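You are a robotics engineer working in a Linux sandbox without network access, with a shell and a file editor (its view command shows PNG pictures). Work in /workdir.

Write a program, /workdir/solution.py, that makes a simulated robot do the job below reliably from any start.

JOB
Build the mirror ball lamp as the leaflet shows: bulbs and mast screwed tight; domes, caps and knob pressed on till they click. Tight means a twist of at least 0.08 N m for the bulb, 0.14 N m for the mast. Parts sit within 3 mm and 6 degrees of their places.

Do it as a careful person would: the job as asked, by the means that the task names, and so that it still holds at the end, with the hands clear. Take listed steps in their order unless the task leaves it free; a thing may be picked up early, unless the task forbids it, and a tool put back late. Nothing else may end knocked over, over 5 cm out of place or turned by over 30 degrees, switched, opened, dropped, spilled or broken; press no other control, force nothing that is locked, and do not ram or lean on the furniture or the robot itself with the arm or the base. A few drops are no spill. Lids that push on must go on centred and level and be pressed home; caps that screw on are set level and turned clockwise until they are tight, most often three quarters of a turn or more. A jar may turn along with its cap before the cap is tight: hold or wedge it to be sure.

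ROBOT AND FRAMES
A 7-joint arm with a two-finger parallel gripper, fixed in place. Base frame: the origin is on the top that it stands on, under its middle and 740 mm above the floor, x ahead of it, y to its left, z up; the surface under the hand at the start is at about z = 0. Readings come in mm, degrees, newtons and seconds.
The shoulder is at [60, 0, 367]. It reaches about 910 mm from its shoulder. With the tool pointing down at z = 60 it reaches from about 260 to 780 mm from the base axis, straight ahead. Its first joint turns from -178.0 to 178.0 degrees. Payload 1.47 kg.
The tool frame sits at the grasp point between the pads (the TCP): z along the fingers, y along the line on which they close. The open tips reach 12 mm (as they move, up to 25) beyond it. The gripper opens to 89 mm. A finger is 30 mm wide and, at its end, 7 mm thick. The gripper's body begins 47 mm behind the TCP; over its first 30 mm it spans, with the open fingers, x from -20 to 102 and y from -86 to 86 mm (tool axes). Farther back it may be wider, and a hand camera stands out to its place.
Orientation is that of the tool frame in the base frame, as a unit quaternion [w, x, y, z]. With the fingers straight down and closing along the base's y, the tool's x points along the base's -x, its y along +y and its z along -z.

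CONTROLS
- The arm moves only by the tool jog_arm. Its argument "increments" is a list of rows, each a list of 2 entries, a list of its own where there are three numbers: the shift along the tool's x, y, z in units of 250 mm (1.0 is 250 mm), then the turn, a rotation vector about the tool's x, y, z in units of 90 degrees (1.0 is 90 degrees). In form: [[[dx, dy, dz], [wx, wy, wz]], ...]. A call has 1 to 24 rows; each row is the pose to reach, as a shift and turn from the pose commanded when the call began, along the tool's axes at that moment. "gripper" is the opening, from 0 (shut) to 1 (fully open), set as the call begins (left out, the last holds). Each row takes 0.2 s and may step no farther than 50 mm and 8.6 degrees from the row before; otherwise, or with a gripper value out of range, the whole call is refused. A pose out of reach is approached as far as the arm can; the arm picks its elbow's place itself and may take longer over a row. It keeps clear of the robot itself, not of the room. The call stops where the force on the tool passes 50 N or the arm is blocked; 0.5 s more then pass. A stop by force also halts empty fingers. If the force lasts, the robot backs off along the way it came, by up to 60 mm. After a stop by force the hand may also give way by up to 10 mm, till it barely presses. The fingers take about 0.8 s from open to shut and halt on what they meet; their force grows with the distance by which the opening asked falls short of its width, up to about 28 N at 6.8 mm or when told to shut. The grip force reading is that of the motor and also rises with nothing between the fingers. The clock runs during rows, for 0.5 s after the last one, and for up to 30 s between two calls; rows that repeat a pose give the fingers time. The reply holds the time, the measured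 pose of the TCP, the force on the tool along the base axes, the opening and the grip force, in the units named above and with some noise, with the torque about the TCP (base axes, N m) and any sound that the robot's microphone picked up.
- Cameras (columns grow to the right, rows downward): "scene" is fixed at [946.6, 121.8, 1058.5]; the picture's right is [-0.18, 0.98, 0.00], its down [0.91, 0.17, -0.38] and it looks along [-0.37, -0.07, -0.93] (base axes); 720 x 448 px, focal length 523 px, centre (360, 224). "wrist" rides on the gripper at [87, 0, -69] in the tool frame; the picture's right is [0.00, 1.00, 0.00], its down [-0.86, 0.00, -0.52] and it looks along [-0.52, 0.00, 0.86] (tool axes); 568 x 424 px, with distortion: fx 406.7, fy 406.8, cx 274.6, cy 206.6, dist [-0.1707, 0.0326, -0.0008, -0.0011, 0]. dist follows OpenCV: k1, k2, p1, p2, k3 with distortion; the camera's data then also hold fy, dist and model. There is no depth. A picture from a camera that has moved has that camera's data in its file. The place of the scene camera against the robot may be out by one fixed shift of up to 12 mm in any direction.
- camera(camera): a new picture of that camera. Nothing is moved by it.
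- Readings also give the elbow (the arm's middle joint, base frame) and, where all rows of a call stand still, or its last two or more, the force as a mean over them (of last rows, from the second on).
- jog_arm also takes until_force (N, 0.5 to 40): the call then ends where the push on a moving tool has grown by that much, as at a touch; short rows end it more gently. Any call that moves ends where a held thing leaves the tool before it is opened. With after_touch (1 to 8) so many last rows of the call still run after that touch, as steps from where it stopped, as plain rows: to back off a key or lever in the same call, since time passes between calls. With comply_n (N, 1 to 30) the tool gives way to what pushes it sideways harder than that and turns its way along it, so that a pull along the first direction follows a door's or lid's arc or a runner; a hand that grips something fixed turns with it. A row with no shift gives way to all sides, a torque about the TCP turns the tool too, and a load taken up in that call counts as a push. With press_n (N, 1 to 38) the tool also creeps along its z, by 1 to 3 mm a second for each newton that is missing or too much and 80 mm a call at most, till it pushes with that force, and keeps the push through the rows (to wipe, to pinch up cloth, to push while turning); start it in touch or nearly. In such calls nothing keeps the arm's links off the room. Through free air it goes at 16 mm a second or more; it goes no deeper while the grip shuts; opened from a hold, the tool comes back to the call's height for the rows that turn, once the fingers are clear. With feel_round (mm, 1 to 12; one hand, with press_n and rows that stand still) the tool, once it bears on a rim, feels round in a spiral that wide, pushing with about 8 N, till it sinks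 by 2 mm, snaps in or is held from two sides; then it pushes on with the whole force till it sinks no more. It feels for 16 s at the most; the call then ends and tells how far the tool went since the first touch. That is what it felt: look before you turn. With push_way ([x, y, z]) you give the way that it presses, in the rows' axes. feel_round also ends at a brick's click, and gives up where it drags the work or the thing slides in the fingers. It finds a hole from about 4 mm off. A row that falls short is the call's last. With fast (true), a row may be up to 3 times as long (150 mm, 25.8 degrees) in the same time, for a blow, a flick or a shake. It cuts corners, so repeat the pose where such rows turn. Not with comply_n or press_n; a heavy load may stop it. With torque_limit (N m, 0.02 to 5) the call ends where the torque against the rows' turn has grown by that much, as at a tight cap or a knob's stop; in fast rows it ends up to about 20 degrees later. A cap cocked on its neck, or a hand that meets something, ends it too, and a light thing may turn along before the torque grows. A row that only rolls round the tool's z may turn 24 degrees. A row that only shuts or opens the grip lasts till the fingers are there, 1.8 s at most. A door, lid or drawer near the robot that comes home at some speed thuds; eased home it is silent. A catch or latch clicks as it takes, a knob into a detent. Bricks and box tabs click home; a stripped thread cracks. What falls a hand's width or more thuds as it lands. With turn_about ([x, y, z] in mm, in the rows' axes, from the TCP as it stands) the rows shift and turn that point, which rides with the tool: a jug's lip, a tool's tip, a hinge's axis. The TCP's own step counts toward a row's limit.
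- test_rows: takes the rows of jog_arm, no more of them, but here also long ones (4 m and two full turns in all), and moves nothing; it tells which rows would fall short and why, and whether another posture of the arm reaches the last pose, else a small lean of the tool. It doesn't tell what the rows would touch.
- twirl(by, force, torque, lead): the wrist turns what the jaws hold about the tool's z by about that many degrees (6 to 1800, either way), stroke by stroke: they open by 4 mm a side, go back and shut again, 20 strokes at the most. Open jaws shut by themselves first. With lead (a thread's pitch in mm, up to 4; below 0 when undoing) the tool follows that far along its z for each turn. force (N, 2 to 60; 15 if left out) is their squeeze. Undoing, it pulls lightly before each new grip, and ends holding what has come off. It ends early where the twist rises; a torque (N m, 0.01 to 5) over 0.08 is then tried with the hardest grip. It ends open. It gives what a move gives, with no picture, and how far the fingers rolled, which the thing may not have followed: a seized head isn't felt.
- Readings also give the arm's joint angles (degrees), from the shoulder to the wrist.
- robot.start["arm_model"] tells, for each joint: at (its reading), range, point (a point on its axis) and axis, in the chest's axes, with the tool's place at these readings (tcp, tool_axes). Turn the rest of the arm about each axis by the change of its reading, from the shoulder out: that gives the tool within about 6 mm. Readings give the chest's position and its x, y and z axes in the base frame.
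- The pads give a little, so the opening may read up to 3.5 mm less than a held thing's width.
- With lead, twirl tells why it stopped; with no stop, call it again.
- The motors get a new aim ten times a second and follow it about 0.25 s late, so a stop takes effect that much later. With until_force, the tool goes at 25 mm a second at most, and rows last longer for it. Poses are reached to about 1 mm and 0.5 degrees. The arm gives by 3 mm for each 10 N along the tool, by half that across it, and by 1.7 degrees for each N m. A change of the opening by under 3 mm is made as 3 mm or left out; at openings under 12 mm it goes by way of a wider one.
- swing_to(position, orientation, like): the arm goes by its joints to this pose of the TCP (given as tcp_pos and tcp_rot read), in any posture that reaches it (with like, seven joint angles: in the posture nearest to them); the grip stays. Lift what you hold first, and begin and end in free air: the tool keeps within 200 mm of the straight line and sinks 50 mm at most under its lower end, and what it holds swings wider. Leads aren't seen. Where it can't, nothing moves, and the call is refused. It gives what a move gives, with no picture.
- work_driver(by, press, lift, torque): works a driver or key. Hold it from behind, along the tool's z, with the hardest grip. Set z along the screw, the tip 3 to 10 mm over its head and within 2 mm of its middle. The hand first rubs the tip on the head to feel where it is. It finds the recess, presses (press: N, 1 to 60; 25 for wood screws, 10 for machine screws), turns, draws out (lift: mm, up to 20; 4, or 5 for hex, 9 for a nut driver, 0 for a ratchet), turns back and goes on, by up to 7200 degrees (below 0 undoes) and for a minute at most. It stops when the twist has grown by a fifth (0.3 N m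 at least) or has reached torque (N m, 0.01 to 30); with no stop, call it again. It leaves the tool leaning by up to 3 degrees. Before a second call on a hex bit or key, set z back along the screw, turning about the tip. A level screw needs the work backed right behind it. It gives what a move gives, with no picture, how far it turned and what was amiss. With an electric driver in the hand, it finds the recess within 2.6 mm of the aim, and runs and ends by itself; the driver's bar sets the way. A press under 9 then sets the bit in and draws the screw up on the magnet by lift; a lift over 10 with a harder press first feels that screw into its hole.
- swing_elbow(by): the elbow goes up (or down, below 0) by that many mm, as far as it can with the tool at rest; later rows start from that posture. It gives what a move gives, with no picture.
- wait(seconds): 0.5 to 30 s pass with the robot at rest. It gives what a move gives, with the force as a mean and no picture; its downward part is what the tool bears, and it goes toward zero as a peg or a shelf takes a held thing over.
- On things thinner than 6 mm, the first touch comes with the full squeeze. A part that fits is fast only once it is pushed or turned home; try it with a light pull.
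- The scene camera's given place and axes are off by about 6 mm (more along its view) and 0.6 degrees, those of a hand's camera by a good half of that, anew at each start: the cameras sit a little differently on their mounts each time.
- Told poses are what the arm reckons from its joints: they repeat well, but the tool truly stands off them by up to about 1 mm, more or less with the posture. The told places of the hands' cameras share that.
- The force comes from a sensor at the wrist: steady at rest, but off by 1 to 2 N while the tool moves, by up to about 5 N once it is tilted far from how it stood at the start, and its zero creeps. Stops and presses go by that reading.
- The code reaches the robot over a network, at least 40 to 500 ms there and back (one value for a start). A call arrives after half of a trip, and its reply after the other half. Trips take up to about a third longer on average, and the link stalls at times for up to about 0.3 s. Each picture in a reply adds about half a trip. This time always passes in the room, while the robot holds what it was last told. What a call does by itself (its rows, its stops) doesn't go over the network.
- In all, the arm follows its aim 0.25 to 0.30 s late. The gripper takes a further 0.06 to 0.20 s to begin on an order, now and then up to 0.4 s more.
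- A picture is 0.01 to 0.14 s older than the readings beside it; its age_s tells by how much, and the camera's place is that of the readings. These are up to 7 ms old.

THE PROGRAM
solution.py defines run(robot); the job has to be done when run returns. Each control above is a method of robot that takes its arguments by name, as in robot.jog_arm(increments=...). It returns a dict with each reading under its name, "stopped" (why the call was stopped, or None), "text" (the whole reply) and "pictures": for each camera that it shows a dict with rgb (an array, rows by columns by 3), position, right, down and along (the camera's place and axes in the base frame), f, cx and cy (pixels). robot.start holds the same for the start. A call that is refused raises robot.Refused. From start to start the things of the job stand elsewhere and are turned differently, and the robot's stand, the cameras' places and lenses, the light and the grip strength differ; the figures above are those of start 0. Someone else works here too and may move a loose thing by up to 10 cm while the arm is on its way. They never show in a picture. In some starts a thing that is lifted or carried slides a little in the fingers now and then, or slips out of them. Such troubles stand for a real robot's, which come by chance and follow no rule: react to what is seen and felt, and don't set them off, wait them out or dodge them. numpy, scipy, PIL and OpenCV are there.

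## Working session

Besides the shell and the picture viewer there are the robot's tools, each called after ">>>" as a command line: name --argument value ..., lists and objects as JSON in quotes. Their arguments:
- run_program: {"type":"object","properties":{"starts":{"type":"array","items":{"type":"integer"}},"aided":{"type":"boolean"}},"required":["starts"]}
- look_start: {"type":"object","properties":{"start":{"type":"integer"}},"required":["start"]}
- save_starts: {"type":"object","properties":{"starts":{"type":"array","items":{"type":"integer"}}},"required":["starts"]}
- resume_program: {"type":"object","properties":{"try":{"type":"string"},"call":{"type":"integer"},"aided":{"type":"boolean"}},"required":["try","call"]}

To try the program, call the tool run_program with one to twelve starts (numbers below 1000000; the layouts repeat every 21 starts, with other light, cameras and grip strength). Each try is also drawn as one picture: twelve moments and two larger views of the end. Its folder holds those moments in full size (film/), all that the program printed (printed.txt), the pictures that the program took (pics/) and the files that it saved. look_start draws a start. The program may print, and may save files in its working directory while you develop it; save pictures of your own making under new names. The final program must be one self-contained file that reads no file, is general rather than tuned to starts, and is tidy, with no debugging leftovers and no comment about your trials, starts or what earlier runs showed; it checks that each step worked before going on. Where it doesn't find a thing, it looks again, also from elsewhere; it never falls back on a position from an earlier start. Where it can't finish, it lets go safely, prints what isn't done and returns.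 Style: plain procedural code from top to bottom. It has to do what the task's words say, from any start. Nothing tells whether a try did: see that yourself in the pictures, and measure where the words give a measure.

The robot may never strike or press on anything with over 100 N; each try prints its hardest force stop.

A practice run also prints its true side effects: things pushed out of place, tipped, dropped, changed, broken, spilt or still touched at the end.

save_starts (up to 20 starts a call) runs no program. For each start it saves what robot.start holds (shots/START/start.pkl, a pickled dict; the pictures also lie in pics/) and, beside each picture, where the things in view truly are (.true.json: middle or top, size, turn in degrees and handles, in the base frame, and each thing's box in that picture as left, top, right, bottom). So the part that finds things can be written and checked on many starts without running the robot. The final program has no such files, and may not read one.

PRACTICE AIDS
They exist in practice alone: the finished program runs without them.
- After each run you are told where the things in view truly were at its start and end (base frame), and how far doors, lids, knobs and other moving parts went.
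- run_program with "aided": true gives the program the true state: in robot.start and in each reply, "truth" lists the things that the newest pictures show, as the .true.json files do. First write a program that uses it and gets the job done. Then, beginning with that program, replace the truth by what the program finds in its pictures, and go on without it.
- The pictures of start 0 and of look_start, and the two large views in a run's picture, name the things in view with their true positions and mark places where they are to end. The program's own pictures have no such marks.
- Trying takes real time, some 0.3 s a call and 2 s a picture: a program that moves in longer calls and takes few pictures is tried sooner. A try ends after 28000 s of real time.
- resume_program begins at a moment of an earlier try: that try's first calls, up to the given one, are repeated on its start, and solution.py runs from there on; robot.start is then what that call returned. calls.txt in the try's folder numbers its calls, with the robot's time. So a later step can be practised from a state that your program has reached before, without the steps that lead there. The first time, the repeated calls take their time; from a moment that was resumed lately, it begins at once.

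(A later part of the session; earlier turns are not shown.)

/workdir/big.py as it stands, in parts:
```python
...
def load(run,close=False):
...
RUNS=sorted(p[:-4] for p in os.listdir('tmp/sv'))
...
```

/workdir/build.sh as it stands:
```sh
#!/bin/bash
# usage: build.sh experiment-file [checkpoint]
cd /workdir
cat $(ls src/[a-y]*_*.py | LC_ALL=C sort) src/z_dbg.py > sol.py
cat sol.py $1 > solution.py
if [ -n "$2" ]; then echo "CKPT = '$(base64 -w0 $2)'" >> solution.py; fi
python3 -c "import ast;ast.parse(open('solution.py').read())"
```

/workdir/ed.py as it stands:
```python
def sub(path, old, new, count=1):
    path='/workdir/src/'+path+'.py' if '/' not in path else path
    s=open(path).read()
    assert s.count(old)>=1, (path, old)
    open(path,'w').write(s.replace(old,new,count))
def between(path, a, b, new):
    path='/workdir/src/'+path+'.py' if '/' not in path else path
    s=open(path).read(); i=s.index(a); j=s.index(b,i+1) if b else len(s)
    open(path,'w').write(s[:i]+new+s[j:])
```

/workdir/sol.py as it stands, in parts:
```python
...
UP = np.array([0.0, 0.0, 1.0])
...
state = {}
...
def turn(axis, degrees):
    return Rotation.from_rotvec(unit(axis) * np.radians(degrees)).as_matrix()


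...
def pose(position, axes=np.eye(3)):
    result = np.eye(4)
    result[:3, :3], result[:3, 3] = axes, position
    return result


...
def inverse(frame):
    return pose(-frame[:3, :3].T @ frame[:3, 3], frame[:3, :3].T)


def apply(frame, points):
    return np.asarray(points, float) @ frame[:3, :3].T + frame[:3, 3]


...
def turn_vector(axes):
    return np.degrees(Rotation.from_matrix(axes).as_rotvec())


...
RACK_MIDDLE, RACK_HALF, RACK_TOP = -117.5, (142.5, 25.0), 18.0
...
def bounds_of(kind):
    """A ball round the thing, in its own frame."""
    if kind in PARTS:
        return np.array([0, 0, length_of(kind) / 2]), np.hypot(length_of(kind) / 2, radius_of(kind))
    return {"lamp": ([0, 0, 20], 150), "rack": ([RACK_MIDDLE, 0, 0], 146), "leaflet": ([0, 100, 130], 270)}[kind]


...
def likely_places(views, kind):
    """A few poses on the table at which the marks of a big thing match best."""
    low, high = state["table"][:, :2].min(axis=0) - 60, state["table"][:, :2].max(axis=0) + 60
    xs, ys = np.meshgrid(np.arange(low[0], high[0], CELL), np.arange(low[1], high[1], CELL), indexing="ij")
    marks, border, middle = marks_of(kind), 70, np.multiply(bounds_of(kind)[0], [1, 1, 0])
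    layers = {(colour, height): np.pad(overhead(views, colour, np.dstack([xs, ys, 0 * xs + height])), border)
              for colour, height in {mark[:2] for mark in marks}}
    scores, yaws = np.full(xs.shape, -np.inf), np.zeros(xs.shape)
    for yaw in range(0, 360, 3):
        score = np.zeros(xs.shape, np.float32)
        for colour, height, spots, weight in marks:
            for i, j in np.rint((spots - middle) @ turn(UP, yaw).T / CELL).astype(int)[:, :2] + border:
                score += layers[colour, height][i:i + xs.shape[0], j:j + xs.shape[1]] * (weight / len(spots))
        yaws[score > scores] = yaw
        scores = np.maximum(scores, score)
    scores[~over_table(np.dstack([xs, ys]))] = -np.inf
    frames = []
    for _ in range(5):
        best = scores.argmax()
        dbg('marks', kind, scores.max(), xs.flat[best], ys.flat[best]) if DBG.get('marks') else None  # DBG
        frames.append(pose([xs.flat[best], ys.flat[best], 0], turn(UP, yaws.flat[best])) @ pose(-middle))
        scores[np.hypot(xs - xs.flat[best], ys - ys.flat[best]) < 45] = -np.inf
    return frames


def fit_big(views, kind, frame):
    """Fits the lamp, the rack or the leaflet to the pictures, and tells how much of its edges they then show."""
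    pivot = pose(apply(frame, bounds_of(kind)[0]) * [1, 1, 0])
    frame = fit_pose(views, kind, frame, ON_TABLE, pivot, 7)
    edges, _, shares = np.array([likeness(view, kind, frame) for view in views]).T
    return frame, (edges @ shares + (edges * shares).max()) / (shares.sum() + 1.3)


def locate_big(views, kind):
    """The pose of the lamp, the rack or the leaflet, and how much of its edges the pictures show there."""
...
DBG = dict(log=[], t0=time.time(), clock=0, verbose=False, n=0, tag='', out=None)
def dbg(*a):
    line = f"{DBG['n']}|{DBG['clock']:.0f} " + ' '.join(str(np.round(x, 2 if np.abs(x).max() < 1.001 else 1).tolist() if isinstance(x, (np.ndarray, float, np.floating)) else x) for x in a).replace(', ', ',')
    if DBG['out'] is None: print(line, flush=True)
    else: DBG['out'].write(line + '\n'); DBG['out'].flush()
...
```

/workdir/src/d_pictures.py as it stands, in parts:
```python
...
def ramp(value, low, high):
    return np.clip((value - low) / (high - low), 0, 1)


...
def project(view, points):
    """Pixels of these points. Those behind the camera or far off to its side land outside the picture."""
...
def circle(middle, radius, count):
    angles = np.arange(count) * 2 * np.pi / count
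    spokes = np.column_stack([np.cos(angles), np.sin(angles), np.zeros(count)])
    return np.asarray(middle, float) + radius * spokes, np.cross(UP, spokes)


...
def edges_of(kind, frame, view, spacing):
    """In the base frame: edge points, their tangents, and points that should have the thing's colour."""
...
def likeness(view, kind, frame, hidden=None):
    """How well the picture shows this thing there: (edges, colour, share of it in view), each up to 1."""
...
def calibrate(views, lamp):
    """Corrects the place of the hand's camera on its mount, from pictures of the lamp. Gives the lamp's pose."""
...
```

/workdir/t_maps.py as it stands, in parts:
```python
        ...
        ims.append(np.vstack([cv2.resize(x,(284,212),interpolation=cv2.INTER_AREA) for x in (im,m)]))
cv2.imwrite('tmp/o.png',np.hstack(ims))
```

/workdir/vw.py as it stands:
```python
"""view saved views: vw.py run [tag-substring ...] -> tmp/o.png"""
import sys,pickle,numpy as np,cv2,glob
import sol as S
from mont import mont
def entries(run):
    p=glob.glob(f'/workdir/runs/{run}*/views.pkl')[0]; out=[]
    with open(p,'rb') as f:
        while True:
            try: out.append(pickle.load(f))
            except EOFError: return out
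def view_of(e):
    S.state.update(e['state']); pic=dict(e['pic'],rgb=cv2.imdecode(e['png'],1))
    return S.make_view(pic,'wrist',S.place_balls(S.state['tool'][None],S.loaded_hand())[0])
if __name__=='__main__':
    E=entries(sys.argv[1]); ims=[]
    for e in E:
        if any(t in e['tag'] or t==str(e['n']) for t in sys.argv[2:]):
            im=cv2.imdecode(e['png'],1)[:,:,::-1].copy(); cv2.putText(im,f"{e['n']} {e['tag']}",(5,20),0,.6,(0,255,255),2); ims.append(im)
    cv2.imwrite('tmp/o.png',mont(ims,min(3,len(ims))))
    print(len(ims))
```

```bash
cd /workdir && cat t_big2.py big.py; ls tmp/sv | head -50
```

```text
from big import *
import time
part=int(sys.argv[1]); rows=[]
for r in sorted(RUNS,key=lambda r:int(r.split('start')[1])%21)[part*21:part*21+21]:
    t0=time.time(); D,V,sc,cl=load(r); F,s=S.locate_big(V+[sc],'leaflet'); fits=S.DBG['fits']
    alt=max([f[1] for f in fits if np.linalg.norm((f[0]-F)[:3,3])>70]+[0]); rank=int(np.argmax([f[1] for f in fits]))
    L,ls=S.locate_big(V,'lamp'); le=np.linalg.norm((L-D['found']['lamp'])[:2,3])
    D,V,sc,cl=load(r,True); F2,s2=S.fit_big(V+cl,'leaflet',F)
    R,rs=S.locate_big(V+cl,'rack'); fits=S.DBG['fits']; ralt=max([f[1] for f in fits if np.linalg.norm((f[0]-R)[:3,3])>20]+[0]); rr=int(np.argmax([f[1] for f in fits]))%5
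    p=lambda F:f"{F[0,3]:.0f},{F[1,3]:.0f},{np.degrees(np.arctan2(F[1,0],F[0,0])):.0f}"
    print(f"{D['n']%21}:{D['n']} leaf {p(F)} {s:.2f}/{alt:.2f} #{rank} > {p(F2)} {s2:.2f} | rack {p(R)} {rs:.2f}/{ralt:.2f} #{rr} | lamp {le:.0f} {ls:.2f}",flush=True)
from vw import *
import os
def load(run,close=False):
    D=pickle.load(open(f'tmp/sv/{run}.pkl','rb'))
    views=[view_of(e) for e in D['sv']]; e=D['sv'][-1]
    j,png=D['scene']; pic=dict(j,rgb=cv2.imdecode(png,1)[:,:,::-1])
    balls=np.vstack([S.place_balls(e['tool'][None],S.loaded_hand())[0],S.arm_balls(e['joints'][None])[0]])
    scene=S.make_view(pic,'scene',balls); table=S.table_cells(views+[scene])
    cl=[view_of(e) for e in D['cl']] if close else []
    S.state['table']=table
    if close and D['mount'] is not None:
        S.state['camera_mount']=D['mount']
        for v in views+cl: v['pose']=v['tool']@D['mount']
    return D,views,scene,cl
RUNS=sorted(p[:-4] for p in os.listdir('tmp/sv'))
if __name__=='__main__':
    for r in sorted(RUNS,key=lambda r:int(r.split('start')[1])%21):
        D=pickle.load(open(f'tmp/sv/{r}.pkl','rb'))
        if D['found']: print(D['n']%21,r,*[(k[:4],*F[:2,3].round().astype(int).tolist(),int(np.degrees(np.arctan2(F[1,0],F[0,0])))) for k,F in D['found'].items()])
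009_start0.pkl
009_start1.pkl
009_start10.pkl
009_start12.pkl
009_start13.pkl
009_start14.pkl
009_start15.pkl
009_start16.pkl
009_start17.pkl
009_start18.pkl
009_start19.pkl
009_start2.pkl
009_start20.pkl
009_start3.pkl
009_start4.pkl
009_start5.pkl
009_start6.pkl
009_start7.pkl
009_start8.pkl
009_start9.pkl
022_start21.pkl
022_start34.pkl
022_start38.pkl
023_start43.pkl
023_start45.pkl
023_start46.pkl
023_start47.pkl
023_start49.pkl
026_start63.pkl
026_start65.pkl
026_start69.pkl
026_start71.pkl
026_start72.pkl
026_start73.pkl
027_start74.pkl
027_start75.pkl
027_start76.pkl
027_start77.pkl
027_start84.pkl
027_start93.pkl
027_start94.pkl
```

```bash
cd /workdir && cat > tmp/e.py <<'EOF'
from ed import *
sub('/workdir/t_big2.py',"le=np.linalg.norm((L-D['found']['lamp'])[:2,3])","le=np.linalg.norm((L-D['found']['lamp'])[:2,3]) if D['found'] and D['found'].get('lamp') is not None else -1")
sub('/workdir/t_big2.py',"F2,s2=S.fit_big(V+cl,'leaflet',F)","F2,s2=S.locate_big(V+cl,'leaflet')")
EOF
PYTHONPATH=. python3 tmp/e.py; (time python3 t_big2.py 0 > tmp/b0.txt 2>&1 & python3 t_big2.py 1 > tmp/b1.txt 2>&1; wait); cat tmp/b0.txt tmp/b1.txt
```

```text
0:0 leaf 341,310,44 0.50/0.29 #0 > 342,305,44 0.68 | rack 678,97,45 0.80/0.69 #0 | lamp 4 0.55
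0:21 leaf 337,314,43 0.48/0.16 #0 > 342,312,44 0.56 | rack 683,104,45 0.43/0.38 #0 | lamp -1 0.43
0:63 leaf 345,307,44 0.47/0.27 #0 > 345,307,44 0.68 | rack 681,97,45 0.76/0.66 #0 | lamp 1 0.71
0:84 leaf 343,322,45 0.43/0.24 #0 > 342,305,44 0.64 | rack 678,96,45 0.85/0.73 #0 | lamp 1 0.68
1:1 leaf 394,343,37 0.58/0.33 #0 > 395,342,37 0.74 | rack 700,100,45 0.84/0.71 #0 | lamp 1 0.76
1:43 leaf 394,343,38 0.49/0.28 #0 > 394,342,38 0.73 | rack 699,99,45 0.84/0.76 #0 | lamp 2 0.75
2:2 leaf 335,284,55 0.49/0.24 #0 > 346,283,54 0.77 | rack 628,6,50 0.85/0.72 #0 | lamp 1 0.71
2:65 leaf 344,285,54 0.50/0.24 #0 > 345,283,54 0.75 | rack 627,6,50 0.85/0.74 #0 | lamp 3 0.64
3:3 leaf 111,-438,91 0.44/0.23 #0 > 112,-444,91 0.64 | rack 474,-235,90 0.82/0.70 #0 | lamp 7 0.66
3:45 leaf 113,-432,92 0.54/0.08 #0 > 113,-446,91 0.68 | rack 475,-235,90 0.82/0.71 #0 | lamp 2 0.77
4:4 leaf 343,215,47 0.51/0.32 #0 > 338,216,48 0.71 | rack 664,-5,45 0.83/0.71 #0 | lamp 5 0.54
4:46 leaf 339,231,47 0.53/0.27 #0 > 339,216,47 0.71 | rack 665,-8,45 0.85/0.70 #0 | lamp 7 0.43
5:5 leaf 352,341,44 0.57/0.34 #0 > 350,341,44 0.75 | rack 680,115,45 0.82/0.72 #0 | lamp 2 0.73
5:47 leaf -127,222,146 0.26/0.20 #4 > 351,342,44 0.45 | rack 680,118,45 0.70/0.65 #0 | lamp -1 0.44
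6:6 leaf 378,344,42 0.50/0.30 #0 > 377,345,42 0.73 | rack 651,143,47 0.86/0.75 #0 | lamp 1 0.73
6:69 leaf 375,348,42 0.47/0.23 #0 > 378,345,42 0.72 | rack 652,144,47 0.81/0.69 #0 | lamp 3 0.72
7:7 leaf 347,135,42 0.51/0.32 #0 > 361,145,42 0.76 | rack 736,-7,45 0.81/0.69 #0 | lamp 2 0.77
7:49 leaf 342,155,43 0.44/0.12 #0 > 361,145,42 0.66 | rack 736,-6,45 0.84/0.70 #0 | lamp 0 0.53
8:8 leaf 392,348,44 0.51/0.29 #0 > 392,349,44 0.74 | rack 707,115,42 0.85/0.71 #0 | lamp 2 0.65
8:71 leaf 469,428,44 0.26/0.23 #3 > 392,348,44 0.70 | rack 707,114,42 0.80/0.72 #0 | lamp 3 0.37
9:9 leaf 356,303,51 0.41/0.28 #0 > 357,308,51 0.68 | rack 675,120,49 0.84/0.72 #0 | lamp 1 0.67
9:72 leaf 362,314,51 0.43/0.26 #0 > 357,308,51 0.69 | rack 676,121,49 0.78/0.68 #0 | lamp 6 0.57
9:93 leaf 352,307,52 0.47/0.29 #0 > 357,307,51 0.76 | rack 676,121,49 0.84/0.71 #0 | lamp 4 0.69
10:10 leaf 449,-247,-48 0.43/0.15 #0 > 453,-257,-48 0.72 | rack 275,-594,-45 0.85/0.73 #0 | lamp 5 0.73
10:73 leaf 450,-258,-49 0.46/0.17 #0 > 453,-258,-48 0.71 | rack 276,-595,-45 0.74/0.65 #0 | lamp 5 0.55
10:94 leaf 449,-253,-48 0.50/0.08 #0 > 661,-386,98 0.24 | rack 282,-594,-43 0.44/0.38 #0 | lamp 8 0.62
11:74 leaf 432,-241,128 0.41/0.27 #0 > 427,-242,128 0.70 | rack 573,170,135 0.83/0.73 #0 | lamp 6 0.62
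12:12 leaf 323,252,52 0.51/0.34 #0 > 319,253,52 0.74 | rack 630,99,45 0.84/0.72 #0 | lamp 5 0.72
12:75 leaf 317,254,52 0.59/0.32 #0 > 318,253,52 0.73 | rack 629,99,45 0.82/0.70 #0 | lamp 2 0.80
13:13 leaf 323,292,59 0.51/0.31 #0 > 335,285,59 0.76 | rack 630,99,45 0.84/0.71 #0 | lamp 4 0.69
13:34 leaf 336,292,60 0.45/0.29 #0 > 335,286,60 0.73 | rack 629,100,45 0.84/0.75 #0 | lamp 1 0.52
13:76 leaf 335,286,60 0.51/0.16 #0 > 336,285,59 0.66 | rack 629,99,45 0.70/0.59 #0 | lamp 3 0.45
14:14 leaf 257,334,36 0.41/0.20 #0 > 269,322,37 0.63 | rack 671,139,46 0.82/0.70 #0 | lamp 6 0.63
14:77 leaf 269,322,37 0.52/0.28 #0 > 267,319,37 0.73 | rack 670,138,46 0.80/0.68 #0 | lamp 4 0.69
15:15 leaf 325,293,53 0.54/0.15 #0 > 325,290,53 0.75 | rack 668,189,47 0.85/0.72 #0 | lamp 2 0.72
16:16 leaf 291,393,39 0.52/0.27 #0 > 292,389,39 0.72 | rack 673,203,42 0.82/0.70 #0 | lamp 3 0.65
17:17 leaf 263,304,34 0.33/0.26 #1 > 244,339,34 0.70 | rack 586,73,45 0.87/0.73 #0 | lamp 5 0.57
17:38 leaf 249,339,35 0.48/0.28 #0 > 244,339,34 0.67 | rack 586,73,45 0.85/0.71 #0 | lamp 6 0.55
18:18 leaf 330,339,49 0.44/0.25 #0 > 329,341,49 0.69 | rack 700,171,45 0.82/0.73 #0 | lamp 1 0.51
19:19 leaf 290,367,48 0.45/0.26 #0 > 290,365,48 0.72 | rack 630,169,45 0.84/0.73 #0 | lamp 1 0.53
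20:20 leaf 400,44,-2 0.53/0.11 #0 > 398,45,-2 0.67 | rack 614,-324,-0 0.87/0.75 #0 | lamp 1 0.50
real	3m29.872s
user	3m26.919s
sys	0m0.603s
```

```bash
cd /workdir && cat > t_big3.py <<'EOF'
from big import *
import time
part=int(sys.argv[1]); rows=[]
for r in sorted(RUNS,key=lambda r:int(r.split('start')[1])%21)[part::2]:
    t0=time.time(); D,V,sc,cl=load(r); 
    m0=S.state['camera_mount']
    L,ls=S.locate_big(V,'lamp'); L=S.calibrate(V,L); ls2=S.fit_big(V,'lamp',L)[1]
    F,s=S.locate_big(V+[sc],'leaflet'); fits=S.DBG['fits']
    alt=max([f[1] for f in fits if np.linalg.norm((f[0]-F)[:3,3])>70]+[0]); rank=int(np.argmax([f[1] for f in fits]))
    p=lambda F:f"{F[0,3]:.0f},{F[1,3]:.0f},{np.degrees(np.arctan2(F[1,0],F[0,0])):.0f}"
    e=lambda m: (f"{np.linalg.norm((m-D['mount'])[:3,3]):.1f}/{np.linalg.norm(S.turn_vector(m[:3,:3].T@D['mount'][:3,:3])):.2f}" if D['mount'] is not None else '-')
    print(f"{D['n']%21}:{D['n']} n{len(V)} leaf {p(F)} {s:.2f}/{alt:.2f} #{rank} | lamp {ls:.2f}>{ls2:.2f} mount {e(m0)} > {e(S.state['camera_mount'])}",flush=True)
EOF
(python3 t_big3.py 0 > tmp/b0.txt 2>&1 & python3 t_big3.py 1 > tmp/b1.txt 2>&1; wait); cat tmp/b0.txt tmp/b1.txt | sort -n
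```

```text
0:0 n7 leaf 342,305,44 0.50/0.35 #0 | lamp 0.55>0.73 mount 3.4/0.28 > 1.9/0.25
0:21 n2 leaf 333,328,43 0.46/0.18 #0 | lamp 0.43>0.61 mount 0.0/0.00 > 3.2/0.64
0:63 n7 leaf 346,306,44 0.49/0.26 #0 | lamp 0.71>0.78 mount 2.6/0.44 > 1.0/0.16
0:84 n7 leaf 298,262,44 0.36/0.28 #2 | lamp 0.68>0.80 mount 3.4/0.46 > 0.9/0.05
1:1 n8 leaf 395,342,37 0.63/0.16 #0 | lamp 0.76>0.84 mount 2.7/0.42 > 0.1/0.02
1:43 n7 leaf 394,342,38 0.62/0.32 #0 | lamp 0.75>0.87 mount 1.2/0.32 > 2.0/0.19
2:2 n8 leaf 346,284,54 0.53/0.29 #0 | lamp 0.71>0.88 mount 3.7/0.28 > 2.1/0.13
2:65 n7 leaf 346,282,54 0.56/0.16 #0 | lamp 0.64>0.80 mount 3.1/0.31 > 2.6/0.28
3:3 n8 leaf 110,-444,92 0.49/0.33 #0 | lamp 0.66>0.76 mount 3.3/0.57 > 0.6/0.11
3:45 n7 leaf 113,-432,91 0.60/0.37 #0 | lamp 0.77>0.84 mount 4.1/0.34 > 2.6/0.20
4:4 n8 leaf 338,216,48 0.58/0.33 #0 | lamp 0.54>0.84 mount 6.2/0.47 > 1.4/0.18
4:46 n8 leaf 339,216,48 0.54/0.34 #0 | lamp 0.43>0.84 mount 8.7/0.50 > 1.0/0.09
5:47 n3 leaf -127,222,146 0.26/0.20 #4 | lamp 0.44>0.49 mount 0.0/0.00 > 3.7/0.47
5:5 n8 leaf 349,342,44 0.52/0.35 #0 | lamp 0.73>0.88 mount 2.7/0.09 > 1.3/0.15
6:6 n9 leaf 377,344,42 0.56/0.33 #0 | lamp 0.73>0.84 mount 0.8/0.45 > 0.4/0.07
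6:69 n8 leaf 378,346,42 0.61/0.39 #0 | lamp 0.72>0.84 mount 4.7/0.30 > 1.3/0.11
7:49 n8 leaf 361,145,42 0.52/0.27 #0 | lamp 0.53>0.78 mount 3.6/0.48 > 1.7/0.19
7:7 n10 leaf 360,145,42 0.61/0.37 #0 | lamp 0.77>0.87 mount 6.2/0.34 > 0.9/0.06
8:71 n6 leaf 392,348,44 0.53/0.26 #0 | lamp 0.37>0.77 mount 16.5/0.27 > 2.3/0.18
8:8 n8 leaf 391,348,44 0.59/0.27 #0 | lamp 0.65>0.80 mount 1.9/0.35 > 0.4/0.07
9:72 n7 leaf 358,308,51 0.64/0.10 #0 | lamp 0.57>0.76 mount 7.8/0.23 > 2.4/0.19
9:9 n8 leaf 356,304,51 0.41/0.21 #0 | lamp 0.67>0.76 mount 5.8/0.24 > 3.7/0.26
9:93 n9 leaf 357,308,51 0.68/0.34 #0 | lamp 0.69>0.86 mount 3.1/0.42 > 0.8/0.09
10:10 n9 leaf 453,-257,-48 0.53/0.34 #0 | lamp 0.73>0.86 mount 6.9/0.17 > 1.2/0.12
10:73 n7 leaf 453,-257,-48 0.51/0.18 #0 | lamp 0.55>0.77 mount 6.3/0.25 > 2.9/0.10
10:94 n6 leaf 452,-258,-48 0.55/0.10 #0 | lamp 0.62>0.72 mount 6.1/2.12 > 7.1/1.87
11:74 n8 leaf 427,-242,128 0.59/0.35 #0 | lamp 0.62>0.80 mount 4.4/0.42 > 0.9/0.07
12:12 n8 leaf 319,254,52 0.60/0.26 #0 | lamp 0.72>0.88 mount 3.0/0.50 > 0.7/0.08
12:75 n7 leaf 318,255,52 0.63/0.31 #0 | lamp 0.80>0.89 mount 2.4/0.25 > 2.3/0.08
13:13 n7 leaf 335,285,60 0.61/0.40 #0 | lamp 0.69>0.88 mount 2.2/0.34 > 1.0/0.13
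13:34 n6 leaf 335,287,60 0.56/0.11 #0 | lamp 0.52>0.85 mount 6.1/0.55 > 0.3/0.01
13:76 n6 leaf 335,284,59 0.46/0.16 #0 | lamp 0.45>0.63 mount 2.3/0.26 > 4.9/0.30
14:14 n7 leaf 268,322,37 0.44/0.08 #0 | lamp 0.63>0.78 mount 5.1/0.19 > 0.2/0.03
14:77 n6 leaf 273,328,38 0.46/0.10 #0 | lamp 0.69>0.83 mount 5.8/0.33 > 2.1/0.30
15:15 n8 leaf 325,290,53 0.62/0.12 #0 | lamp 0.72>0.87 mount 3.5/0.01 > 0.2/0.01
16:16 n7 leaf 292,390,39 0.62/0.37 #0 | lamp 0.65>0.85 mount 6.7/0.21 > 0.8/0.07
17:17 n9 leaf 230,329,35 0.41/0.29 #0 | lamp 0.57>0.79 mount 4.9/0.22 > 0.4/0.02
17:38 n10 leaf 244,339,34 0.53/0.32 #0 | lamp 0.55>0.79 mount 6.2/0.42 > 1.6/0.19
18:18 n8 leaf 329,341,48 0.60/0.30 #0 | lamp 0.51>0.75 mount 5.6/0.21 > 2.1/0.09
19:19 n8 leaf 224,291,48 0.32/0.21 #2 | lamp 0.53>0.84 mount 3.4/0.18 > 0.8/0.08
20:20 n8 leaf 399,44,-2 0.57/0.28 #0 | lamp 0.50>0.79 mount 1.0/0.43 > 2.2/0.10
```

```bash
cd /workdir && cat > t_big4.py <<'EOF'
from big import *
import time
part=int(sys.argv[1]); rows=[]
T={0:(342,305,44),1:(394,342,37.5),2:(346,283,54),3:(112,-445,91),4:(338,216,47.5),5:(350,341,44),6:(377,345,42),7:(361,145,42),8:(392,348,44),9:(357,308,51),10:(453,-257,-48),11:(427,-242,128),12:(319,253,52),13:(335,285,59.5),14:(268,320,37),15:(325,290,53),16:(292,389,39),17:(244,339,34),18:(329,341,49),19:(290,365,48),20:(398,45,-2)}
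out=[]
for r in sorted(RUNS,key=lambda r:int(r.split('start')[1])%21)[part::2]:
    t0=time.time(); D,V,sc,cl=load(r); 
    L,ls=S.locate_big(V,'lamp'); L=S.calibrate(V,L)
    x,y,a=T[D['n']%21]; TR=S.inverse(S.pose([x,y,0],S.turn(S.UP,a)))
    fr=S.likely_places(V+[sc],'leaflet')
    rel=[TR@f for f in fr]
    t0=time.time(); s=S.fit_big(V+[sc],'leaflet',S.inverse(TR))[1]; t=time.time()-t0
    out.append(f"{D['n']%21}:{D['n']} true {s:.2f} {t:.2f}s "+' '.join(f"({f[0,3]:.0f},{f[1,3]:.0f},{np.degrees(np.arctan2(f[1,0],f[0,0])):.0f})" for f in rel[:3]))
print('\n'.join(out))
EOF
(python3 t_big4.py 0 > tmp/b0.txt 2>&1 & python3 t_big4.py 1 > tmp/b1.txt 2>&1; wait); cat tmp/b0.txt tmp/b1.txt | sort -n
```

```text
0:0 true 0.50 0.05s (1,-0,1) (-110,1,1) (215,102,133)
0:21 true 0.34 0.03s (9,3,1) (5,-42,-5) (-23,-92,-17)
0:63 true 0.48 0.06s (-2,-9,1) (11,-54,-2) (14,56,19)
0:84 true 0.44 0.06s (12,-6,1) (-8,-49,-11) (-70,-4,-2)
1:1 true 0.59 0.07s (-2,3,-2) (10,-41,-2) (-205,52,-59)
1:43 true 0.40 0.06s (10,-2,1) (-16,-47,-11) (107,-1,1)
2:2 true 0.44 0.08s (-2,-0,0) (-96,0,0) (-159,98,-135)
2:65 true 0.55 0.05s (4,-1,0) (-146,92,-132) (20,244,-177)
3:3 true 0.48 0.07s (1,-8,-1) (1,-64,2) (-71,-11,-1)
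3:45 true 0.55 0.06s (5,-8,-1) (3,-56,-4) (141,71,47)
4:4 true 0.54 0.06s (4,-2,1) (-169,-27,9) (-54,-38,-21)
4:46 true 0.53 0.06s (9,-3,1) (-191,-3,-2) (-87,-4,1)
5:47 true 0.38 0.03s (-814,-214,-89) (-780,-242,-92) (-447,302,103)
5:5 true 0.48 0.06s (6,-6,1) (13,-57,-2) (69,-5,-2)
6:6 true 0.53 0.07s (-4,-1,-0) (-95,-6,3) (-56,-47,-24)
6:69 true 0.58 0.06s (5,-3,-0) (2,-48,-6) (-77,-30,-21)
7:49 true 0.44 0.07s (-4,-1,-0) (-103,2,-0) (47,-4,-0)
7:7 true 0.57 0.05s (-17,-4,-3) (617,285,126) (-77,-5,-0)
8:71 true 0.48 0.05s (6,-4,1) (-14,-47,-11) (-90,-5,1)
8:8 true 0.55 0.06s (-2,-1,-2) (9,-46,4) (-99,-3,1)
9:72 true 0.60 0.05s (4,-3,0) (-6,-54,-6) (-107,-6,-6)
9:9 true 0.31 0.07s (1,-6,0) (-82,-5,0) (75,29,18)
9:93 true 0.64 0.07s (-5,-5,0) (-4,-50,3) (83,-6,0)
10:10 true 0.57 0.07s (-6,-4,-0) (-49,-63,-24) (38,46,123)
10:73 true 0.51 0.08s (-4,-1,-0) (-6,-44,-9) (176,45,123)
10:94 true 0.54 0.06s (-1,-4,-0) (-35,-52,-15) (710,-206,93)
11:74 true 0.58 0.09s (-1,-2,-2) (-5,-52,-8) (-101,-0,-2)
12:12 true 0.54 0.07s (-1,1,-1) (-177,-13,5) (16,-47,-1)
12:75 true 0.56 0.07s (5,0,-1) (15,256,179) (-32,245,179)
13:13 true 0.59 0.06s (6,-1,0) (-53,-36,-17) (-72,28,-11)
13:34 true 0.56 0.06s (8,-4,0) (-13,-49,-11) (158,-51,49)
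13:76 true 0.46 0.07s (6,-1,0) (-51,1,-3) (-168,-6,-11)
14:14 true 0.43 0.06s (-2,6,-1) (99,-13,5) (19,-38,11)
14:77 true 0.48 0.06s (4,1,-1) (27,-42,-1) (-324,-56,146)
15:15 true 0.59 0.05s (4,-7,1) (108,-11,7) (11,-49,-5)
16:16 true 0.60 0.06s (4,-6,-0) (3,-58,-0) (98,-4,-3)
17:17 true 0.45 0.06s (-21,-0,2) (-4,-54,-1) (-86,21,-10)
17:38 true 0.54 0.08s (-12,-0,-1) (12,-44,11) (103,-3,5)
18:18 true 0.56 0.05s (4,-4,-1) (-107,1,-1) (69,-0,-1)
19:19 true 0.47 0.07s (6,-6,-3) (25,-60,18) (-79,-2,0)
20:20 true 0.53 0.05s (1,-1,-1) (21,-48,5) (-72,-7,-4)
```

```bash
cd /workdir && cat > tmp/e.py <<'EOF'
from ed import *
between('e_finding','def locate_big','def ground_points','''def locate_big(views, kind):
    """The pose of the lamp, the rack or the leaflet, and how much of its edges the pictures show there."""
    frames = likely_places(views, kind)
    if kind == "rack":
        frames += [frame @ pose([2 * RACK_MIDDLE, 0, 0], turn(UP, 180)) for frame in frames]
    elif kind == "leaflet":  # Its print holds many edges that a fit may settle on.
        frames = [frame @ pose([x, y, 0]) for frame in frames[:3] for x in (-16, -5, 5, 16) for y in (-5, 0, 5, 10)]
    else:
        frames = frames[:1]
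    fits = [fit_big(views, kind, frame) for frame in frames]
    DBG['fits'] = fits  # DBG
    return fit_big(views, kind, max(fits, key=lambda fit: fit[1])[0])


''')
EOF
PYTHONPATH=. python3 tmp/e.py; ./build.sh empty.py
cat > t_big4.py <<'EOF'
from big import *
import time
part=int(sys.argv[1]); rows=[]
T={0:(342,305,44),1:(394,342,37.5),2:(346,283,54),3:(112,-445,91),4:(338,216,47.5),5:(350,341,44),6:(377,345,42),7:(361,145,42),8:(392,348,44),9:(357,308,51),10:(453,-257,-48),11:(427,-242,128),12:(319,253,52),13:(335,285,59.5),14:(268,320,37),15:(325,290,53),16:(292,389,39),17:(244,339,34),18:(329,341,49),19:(290,365,48),20:(398,45,-2)}
out=[]
for r in sorted(RUNS,key=lambda r:int(r.split('start')[1])%21)[part::2]:
    t0=time.time(); D,V,sc,cl=load(r); 
    L,ls=S.locate_big(V,'lamp'); L=S.calibrate(V,L)
    x,y,a=T[D['n']%21]; TR=S.inverse(S.pose([x,y,0],S.turn(S.UP,a)))
    t0=time.time(); F,s=S.locate_big(V+[sc],'leaflet'); t=time.time()-t0; f=TR@F
    alt=max([g[1] for g in S.DBG['fits'] if np.linalg.norm((g[0]-F)[:3,3])>40]+[0])
    out.append(f"{D['n']%21}:{D['n']} {s:.2f}/{alt:.2f} {t:.0f}s ({f[0,3]:.0f},{f[1,3]:.0f},{np.degrees(np.arctan2(f[1,0],f[0,0])):.0f})")
print('\n'.join(out))
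EOF
(python3 t_big4.py 0 > tmp/b0.txt 2>&1 & python3 t_big4.py 1 > tmp/b1.txt 2>&1; wait); cat tmp/b0.txt tmp/b1.txt | sort -n | paste - - -
```

```text
0:0 0.50/0.39 3s (0,-0,-0)	0:21 0.42/0.17 2s (2,16,1)	0:63 0.49/0.18 3s (4,-1,-0)
0:84 0.47/0.33 4s (-0,-1,-0)	1:1 0.63/0.17 4s (1,-0,-0)	1:43 0.57/0.37 5s (-0,1,-0)
2:2 0.56/0.36 4s (1,-0,0)	2:65 0.55/0.30 4s (-1,0,0)	3:3 0.49/0.29 3s (1,2,1)
3:45 0.63/0.16 3s (13,-2,0)	4:4 0.58/0.11 3s (0,0,0)	4:46 0.52/0.39 4s (1,-0,0)
5:47 0.26/0.24 2s (-440,316,102)	5:5 0.51/0.28 3s (-0,1,0)	6:6 0.57/0.39 4s (-0,-0,0)
6:69 0.61/0.39 4s (1,-0,0)	7:49 0.50/0.32 5s (0,0,-0)	7:7 0.60/0.37 3s (-1,0,-0)
8:71 0.52/0.28 4s (0,-0,-0)	8:8 0.57/0.39 3s (-1,1,-0)	9:72 0.64/0.33 4s (1,-1,0)
9:9 0.41/0.30 3s (-3,-2,0)	9:93 0.68/0.30 4s (-0,-0,0)	10:10 0.58/0.11 4s (-0,-1,-0)
10:73 0.50/0.19 4s (-0,-0,-0)	10:94 0.86/0.55 3s (679,-191,94)	11:74 0.60/0.39 4s (-0,0,-0)
12:12 0.60/0.34 4s (1,0,0)	12:75 0.63/0.36 3s (1,2,0)	13:13 0.58/0.18 4s (0,-0,-0)
13:34 0.57/0.15 3s (1,1,0)	13:76 0.49/0.35 3s (-15,0,-0)	14:14 0.44/0.25 3s (2,2,-0)
14:77 0.54/0.22 2s (-1,-0,-0)	15:15 0.62/0.42 3s (0,0,0)	16:16 0.62/0.37 3s (0,0,-0)
17:17 0.41/0.24 3s (-17,-0,1)	17:38 0.55/0.30 5s (0,-0,0)	18:18 0.61/0.34 4s (-0,-1,-1)
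19:19 0.49/0.30 4s (-0,0,0)	20:20 0.55/0.39 3s (2,0,-0)	
```

```bash
cd /workdir && cat > t_big5.py <<'EOF'
from big import *
import cv2
r=sys.argv[1]
D,V,sc,cl=load(r)
L,ls=S.locate_big(V,'lamp'); L=S.calibrate(V,L)
F,s=S.locate_big(V+[sc],'leaflet'); print(np.round(F,2),s)
ims=[]
for v,e in zip(V+[sc],D['sv']+[None]):
    im=cv2.imdecode(e['png'],1)[:,:,::-1].copy() if e else cv2.imdecode(D['scene'][1],1)
    print(np.round(S.likeness(v,'leaflet',F),2))
    for p in S.project(v,S.edges_of('leaflet',F,v,3)[0]): cv2.circle(im,(int(p[0]),int(p[1])),2,(0,0,255),-1)
    ims.append(cv2.resize(im,(426,318)))
while len(ims)%3: ims.append(ims[0]*0)
cv2.imwrite('tmp/o.png',np.vstack([np.hstack(ims[i:i+3]) for i in range(0,len(ims),3)]))
EOF
python3 t_big5.py 027_start94
```

```text
[[ 7.0000e-01 -7.1000e-01  2.0000e-02  7.6473e+02]
 [ 7.1000e-01  7.0000e-01 -2.0000e-02 -8.8939e+02]
 [-0.0000e+00  2.0000e-02  1.0000e+00 -2.2800e+00]
 [ 0.0000e+00  0.0000e+00  0.0000e+00  1.0000e+00]] 0.8565075939312615
[0. 0. 0.]
[0. 0. 0.]
[0.01 0.   0.03]
[0. 0. 0.]
[0. 0. 0.]
[0. 0. 0.]
[1.   0.13 1.  ]
```

View /workdir/tmp/o.png

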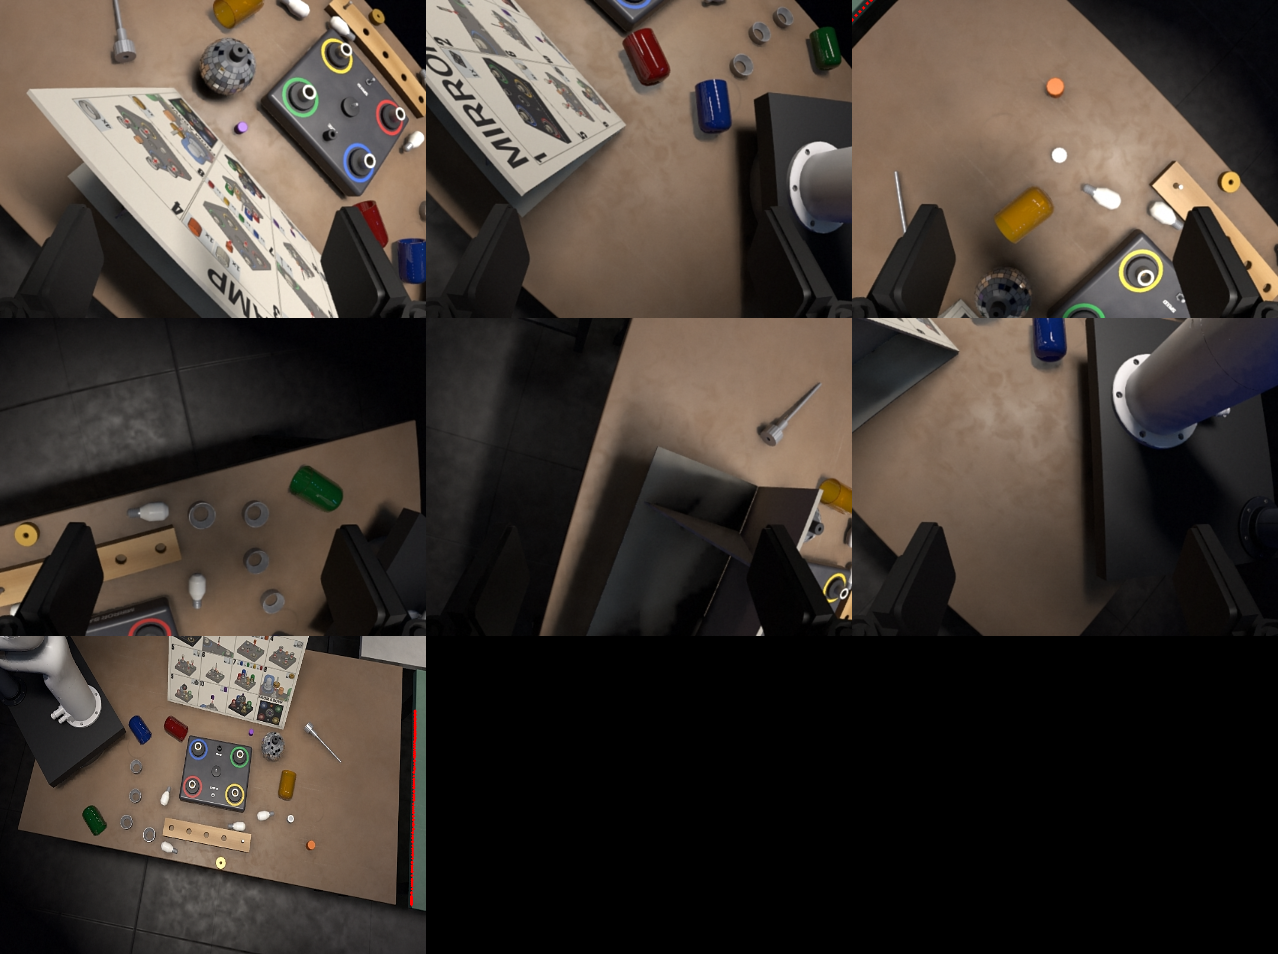

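```bash
cd /workdir && cat > tmp/e.py <<'EOF'
from ed import *
sub('e_finding','''    """A few poses on the table at which the marks of a big thing match best."""''','''    """A few poses on the table at which the marks of a big thing match best, and how well they do."""''')
sub('e_finding','''    frames = []
    for _ in range(5):
        best = scores.argmax()
        dbg('marks', kind, scores.max(), xs.flat[best], ys.flat[best]) if DBG.get('marks') else None  # DBG
        frames.append(pose([xs.flat[best], ys.flat[best], 0], turn(UP, yaws.flat[best])) @ pose(-middle))
        scores[np.hypot(xs - xs.flat[best], ys - ys.flat[best]) < 45] = -np.inf
    return frames
''','''    places = []
    for _ in range(5):
        best = scores.argmax()
        places.append((pose([xs.flat[best], ys.flat[best], 0], turn(UP, yaws.flat[best])) @ pose(-middle), scores.max()))
        scores[np.hypot(xs - xs.flat[best], ys - ys.flat[best]) < 45] = -np.inf
    return places
''')
between('e_finding','def locate_big','def ground_points','''def locate_big(views, kind):
    """The pose of the lamp, the rack or the leaflet, and how well its colours and edges bear that out."""
    places = likely_places(views, kind)
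    DBG['places'] = places  # DBG
    if kind == "rack":
        places += [(frame @ pose([2 * RACK_MIDDLE, 0, 0], turn(UP, 180)), marks) for frame, marks in places]
    elif kind == "leaflet":  # Its print holds many edges that a fit may settle on.
        places = [(frame @ pose([x, y, 0]), marks)
                  for frame, marks in places[:3] for x in (-16, -5, 5, 16) for y in (-5, 0, 5, 10)]
    else:
        places = places[:1]
    fits = [(*fit_big(views, kind, frame), marks) for frame, marks in places]
    DBG['fits'] = fits  # DBG
    frame, edges, marks = max(fits, key=lambda fit: fit[1] * fit[2])
    dbg('big', kind, frame[:2, 3], edges, marks) if DBG['out'] else None  # DBG
    return fit_big(views, kind, frame)[0], edges * marks


''')
EOF
PYTHONPATH=. python3 tmp/e.py; ./build.sh empty.py
cat > t_big4.py <<'EOF'
from big import *
import time
part=int(sys.argv[1]); rows=[]
T={0:(342,305,44),1:(394,342,37.5),2:(346,283,54),3:(112,-445,91),4:(338,216,47.5),5:(350,341,44),6:(377,345,42),7:(361,145,42),8:(392,348,44),9:(357,308,51),10:(453,-257,-48),11:(427,-242,128),12:(319,253,52),13:(335,285,59.5),14:(268,320,37),15:(325,290,53),16:(292,389,39),17:(244,339,34),18:(329,341,49),19:(290,365,48),20:(398,45,-2)}
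out=[]
def both(V,kind,far):
    F,s=S.locate_big(V,kind); b=max(S.DBG['fits'],key=lambda g:g[1]*g[2])
    alt=max([g for g in S.DBG['fits'] if np.linalg.norm(S.apply(g[0],S.bounds_of(kind)[0])-S.apply(F,S.bounds_of(kind)[0]))>far]+[(0,0,0)],key=lambda g:g[1]*g[2])
    return F,f"{b[1]:.2f}*{b[2]:.2f}={s:.2f}/{alt[1]*alt[2]:.2f}"
for r in sorted(RUNS,key=lambda r:int(r.split('start')[1])%21)[part::2]:
    t0=time.time(); D,V,sc,cl=load(r); 
    L,ls=both(V,'lamp',40); L=S.calibrate(V,L)
    x,y,a=T[D['n']%21]; TR=S.inverse(S.pose([x,y,0],S.turn(S.UP,a)))
    F,s=both(V+[sc],'leaflet',40); f=TR@F
    D,V,sc,cl=load(r,True); R,rs=both(V+cl,'rack',30)
    out.append(f"{D['n']%21}:{D['n']} lamp {ls[:-5]} leaf {s} ({f[0,3]:.0f},{f[1,3]:.0f},{np.degrees(np.arctan2(f[1,0],f[0,0])):.0f}) rack {rs} {R[0,3]:.0f},{R[1,3]:.0f}")
print('\n'.join(out))
EOF
(python3 t_big4.py 0 > tmp/b0.txt 2>&1 & python3 t_big4.py 1 > tmp/b1.txt 2>&1; wait); cat tmp/b0.txt tmp/b1.txt | sort -n
```

```text
0:0 lamp 0.55*0.50=0.28 leaf 0.48*0.85=0.41/0.25 (0,-0,-0) rack 0.80*1.43=1.15/0.78 678,97
0:21 lamp 0.43*0.46=0.20 leaf 0.42*1.09=0.46/0.14 (2,16,1) rack 0.43*0.81=0.35/0.28 682,103
0:63 lamp 0.71*0.96=0.69 leaf 0.48*1.02=0.49/0.12 (4,-1,-0) rack 0.76*1.43=1.09/0.78 681,97
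0:84 lamp 0.68*0.84=0.57 leaf 0.44*0.87=0.38/0.22 (-0,-1,-0) rack 0.85*1.44=1.22/0.87 678,96
1:1 lamp 0.76*0.93=0.71 leaf 0.59*0.93=0.55/0.11 (1,-0,-0) rack 0.84*1.41=1.19/0.80 700,99
1:43 lamp 0.75*0.95=0.72 leaf 0.58*1.06=0.62/0.25 (-0,1,-0) rack 0.84*1.42=1.19/0.82 699,99
2:2 lamp 0.71*0.89=0.63 leaf 0.49*0.93=0.46/0.24 (1,-0,0) rack 0.85*1.35=1.15/0.78 628,6
2:65 lamp 0.64*0.77=0.49 leaf 0.56*0.96=0.53/0.20 (-1,0,0) rack 0.85*1.41=1.20/0.84 627,6
3:3 lamp 0.66*0.66=0.43 leaf 0.48*0.92=0.44/0.19 (1,2,1) rack 0.82*1.45=1.19/0.78 474,-235
3:45 lamp 0.77*0.96=0.74 leaf 0.60*1.06=0.64/0.12 (13,-2,0) rack 0.82*1.53=1.25/0.85 475,-235
4:4 lamp 0.54*0.80=0.43 leaf 0.54*1.04=0.57/0.08 (0,0,0) rack 0.83*1.45=1.20/0.79 665,-6
4:46 lamp 0.43*0.67=0.29 leaf 0.53*1.06=0.56/0.27 (1,-0,0) rack 0.85*1.51=1.28/0.83 665,-8
5:47 lamp 0.44*0.63=0.28 leaf 0.26*0.52=0.14/0.13 (-440,316,102) rack 0.70*1.53=1.08/0.68 680,118
5:5 lamp 0.73*0.94=0.69 leaf 0.49*1.00=0.49/0.19 (-0,1,0) rack 0.82*1.43=1.17/0.79 680,115
6:6 lamp 0.73*0.99=0.72 leaf 0.53*1.05=0.56/0.28 (-0,-0,0) rack 0.86*1.40=1.20/0.80 651,143
6:69 lamp 0.72*0.87=0.63 leaf 0.58*0.94=0.54/0.24 (1,-0,0) rack 0.81*1.41=1.14/0.78 652,144
7:49 lamp 0.53*0.70=0.37 leaf 0.51*1.02=0.52/0.21 (0,0,-0) rack 0.84*1.47=1.23/0.79 736,-6
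7:7 lamp 0.77*0.84=0.65 leaf 0.57*0.82=0.47/0.23 (-1,0,-0) rack 0.81*1.35=1.09/0.70 736,-7
8:71 lamp 0.37*0.45=0.17 leaf 0.42*1.07=0.45/0.18 (0,-0,-0) rack 0.80*1.49=1.19/0.78 707,114
8:8 lamp 0.65*0.80=0.52 leaf 0.54*1.05=0.57/0.26 (-1,1,-0) rack 0.85*1.41=1.19/0.80 707,114
9:72 lamp 0.57*0.80=0.46 leaf 0.57*0.98=0.56/0.22 (1,-1,0) rack 0.78*1.32=1.03/0.74 676,121
9:9 lamp 0.67*0.75=0.51 leaf 0.41*0.90=0.37/0.20 (-3,-2,0) rack 0.84*1.43=1.21/0.84 675,120
9:93 lamp 0.69*0.96=0.66 leaf 0.65*0.97=0.63/0.20 (-0,-0,0) rack 0.84*1.38=1.15/0.79 676,121
10:10 lamp 0.73*0.74=0.54 leaf 0.57*0.87=0.50/0.07 (-0,-1,-0) rack 0.85*1.52=1.29/0.86 275,-594
10:73 lamp 0.55*0.62=0.35 leaf 0.50*0.77=0.38/0.12 (-0,-0,-0) rack 0.74*1.48=1.10/0.78 275,-595
10:94 lamp 0.62*0.86=0.53 leaf 0.84*0.61=0.51/0.43 (679,-191,94) rack 0.44*1.08=0.47/0.31 282,-594
11:74 lamp 0.62*0.60=0.37 leaf 0.58*1.03=0.59/0.25 (-0,0,-0) rack 0.83*1.41=1.18/0.88 573,170
12:12 lamp 0.72*0.86=0.62 leaf 0.54*0.89=0.48/0.20 (1,0,0) rack 0.84*1.44=1.21/0.85 630,99
12:75 lamp 0.80*0.94=0.75 leaf 0.57*0.89=0.50/0.24 (1,2,0) rack 0.82*1.33=1.10/0.78 629,99
13:13 lamp 0.69*0.91=0.63 leaf 0.59*1.05=0.62/0.12 (0,-0,-0) rack 0.84*1.42=1.20/0.81 630,99
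13:34 lamp 0.52*0.89=0.46 leaf 0.56*0.97=0.55/0.10 (1,1,0) rack 0.84*1.48=1.25/0.87 629,100
13:76 lamp 0.45*0.52=0.24 leaf 0.47*0.81=0.38/0.28 (-15,0,-0) rack 0.70*1.30=0.91/0.62 629,99
14:14 lamp 0.63*0.81=0.51 leaf 0.44*0.87=0.38/0.19 (2,2,-0) rack 0.82*1.38=1.13/0.79 671,139
14:77 lamp 0.69*0.80=0.55 leaf 0.49*0.90=0.44/0.14 (-1,-0,-0) rack 0.80*1.43=1.15/0.80 670,138
15:15 lamp 0.72*0.98=0.71 leaf 0.60*0.87=0.52/0.28 (0,0,0) rack 0.85*1.40=1.19/0.82 669,189
16:16 lamp 0.65*0.71=0.46 leaf 0.60*1.12=0.68/0.25 (0,0,-0) rack 0.82*1.30=1.07/0.75 673,203
17:17 lamp 0.57*0.66=0.38 leaf 0.39*0.91=0.36/0.18 (-17,-0,1) rack 0.87*1.36=1.18/0.85 586,73
17:38 lamp 0.55*0.89=0.49 leaf 0.54*0.92=0.49/0.20 (0,-0,0) rack 0.85*1.49=1.26/0.85 586,73
18:18 lamp 0.51*0.73=0.37 leaf 0.53*1.06=0.56/0.23 (-0,-1,-1) rack 0.82*1.50=1.23/0.83 700,170
19:19 lamp 0.53*0.80=0.42 leaf 0.47*0.94=0.45/0.19 (-0,0,0) rack 0.84*1.44=1.21/0.82 630,169
20:20 lamp 0.50*0.79=0.39 leaf 0.54*0.91=0.49/0.24 (2,0,-0) rack 0.87*1.53=1.33/0.92 614,-324
```

```bash
cd /workdir && cat > tmp/e.py <<'EOF'
from ed import *
sub('e_finding','''    edges, _, shares = np.array([likeness(view, kind, frame) for view in views]).T
''','''    edges, colours, shares = np.array([likeness(view, kind, frame) for view in views]).T
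    edges *= 0.4 + 0.6 * ramp(colours, 0.2, 0.7)
''')
EOF
PYTHONPATH=. python3 tmp/e.py; ./build.sh empty.py
(python3 t_big4.py 0 > tmp/b0.txt 2>&1 & python3 t_big4.py 1 > tmp/b1.txt 2>&1; wait); cat tmp/b0.txt tmp/b1.txt | sort -n | sed -e 's/lamp [^=]*=/L/' -e 's/leaf [^=]*=//' -e 's/rack [^=]*=/R/' | paste - -
```

```text
0:0 L0.28 0.41/0.25 (0,-0,-0) R1.15/0.77 678,97	0:21 L0.20 0.46/0.12 (2,16,1) R0.34/0.28 682,103
0:63 L0.69 0.49/0.10 (4,-1,-0) R1.08/0.75 681,97	0:84 L0.57 0.37/0.22 (-0,-1,-0) R1.22/0.87 678,96
1:1 L0.71 0.55/0.11 (1,-0,-0) R1.19/0.77 700,99	1:43 L0.72 0.62/0.22 (-0,1,-0) R1.19/0.81 699,99
2:2 L0.63 0.45/0.23 (1,-0,0) R1.12/0.73 628,6	2:65 L0.49 0.53/0.20 (-1,0,0) R1.20/0.82 627,6
3:3 L0.43 0.42/0.17 (10,4,-0) R1.19/0.78 474,-235	3:45 L0.74 0.63/0.09 (13,-2,0) R1.25/0.83 475,-235
4:4 L0.43 0.57/0.07 (0,0,0) R1.20/0.78 665,-6	4:46 L0.29 0.54/0.26 (1,-0,0) R1.28/0.81 665,-8
5:47 L0.28 0.12/0.11 (-822,-180,-94) R1.08/0.68 680,118	5:5 L0.69 0.49/0.18 (-0,1,0) R1.17/0.77 680,115
6:6 L0.72 0.56/0.27 (-0,-0,0) R1.19/0.79 651,143	6:69 L0.63 0.54/0.23 (1,-0,0) R1.14/0.77 652,144
7:49 L0.37 0.52/0.21 (0,0,-0) R1.23/0.78 736,-6	7:7 L0.65 0.47/0.23 (-1,0,-0) R1.08/0.66 736,-7
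8:71 L0.17 0.44/0.17 (0,-0,-0) R1.19/0.78 707,114	8:8 L0.52 0.56/0.24 (-1,1,-0) R1.19/0.79 707,114
9:72 L0.46 0.56/0.22 (1,-1,0) R1.00/0.71 676,121	9:9 L0.51 0.36/0.19 (-3,-2,0) R1.21/0.84 675,120
9:93 L0.66 0.63/0.17 (-0,-0,0) R1.15/0.78 676,121	10:10 L0.54 0.46/0.06 (-0,-1,-0) R1.29/0.86 275,-594
10:73 L0.35 0.38/0.10 (-0,-0,-0) R1.10/0.77 275,-595	10:94 L0.53 0.39/0.20 (-2,1,1) R0.47/0.30 282,-594
11:74 L0.37 0.59/0.23 (-0,0,-0) R1.18/0.84 573,170	12:12 L0.62 0.48/0.19 (1,0,0) R1.21/0.85 630,99
12:75 L0.75 0.50/0.24 (1,2,0) R1.08/0.75 629,99	13:13 L0.63 0.62/0.11 (0,-0,-0) R1.20/0.80 630,99
13:34 L0.46 0.55/0.09 (1,1,0) R1.25/0.87 629,100	13:76 L0.24 0.38/0.28 (-15,0,-0) R0.91/0.57 629,99
14:14 L0.51 0.37/0.18 (2,2,-0) R1.13/0.79 671,139	14:77 L0.55 0.44/0.12 (-1,-0,-0) R1.15/0.80 670,138
15:15 L0.71 0.51/0.25 (0,0,0) R1.19/0.81 669,189	16:16 L0.46 0.68/0.23 (0,0,-0) R1.07/0.72 673,203
17:17 L0.38 0.35/0.18 (-17,-0,1) R1.17/0.83 586,73	17:38 L0.49 0.49/0.19 (0,-0,0) R1.26/0.83 586,73
18:18 L0.37 0.56/0.22 (-0,-1,-1) R1.23/0.80 700,170	19:19 L0.42 0.44/0.18 (-0,0,0) R1.21/0.82 630,169
20:20 L0.39 0.48/0.23 (2,0,-0) R1.33/0.91 614,-324	
```

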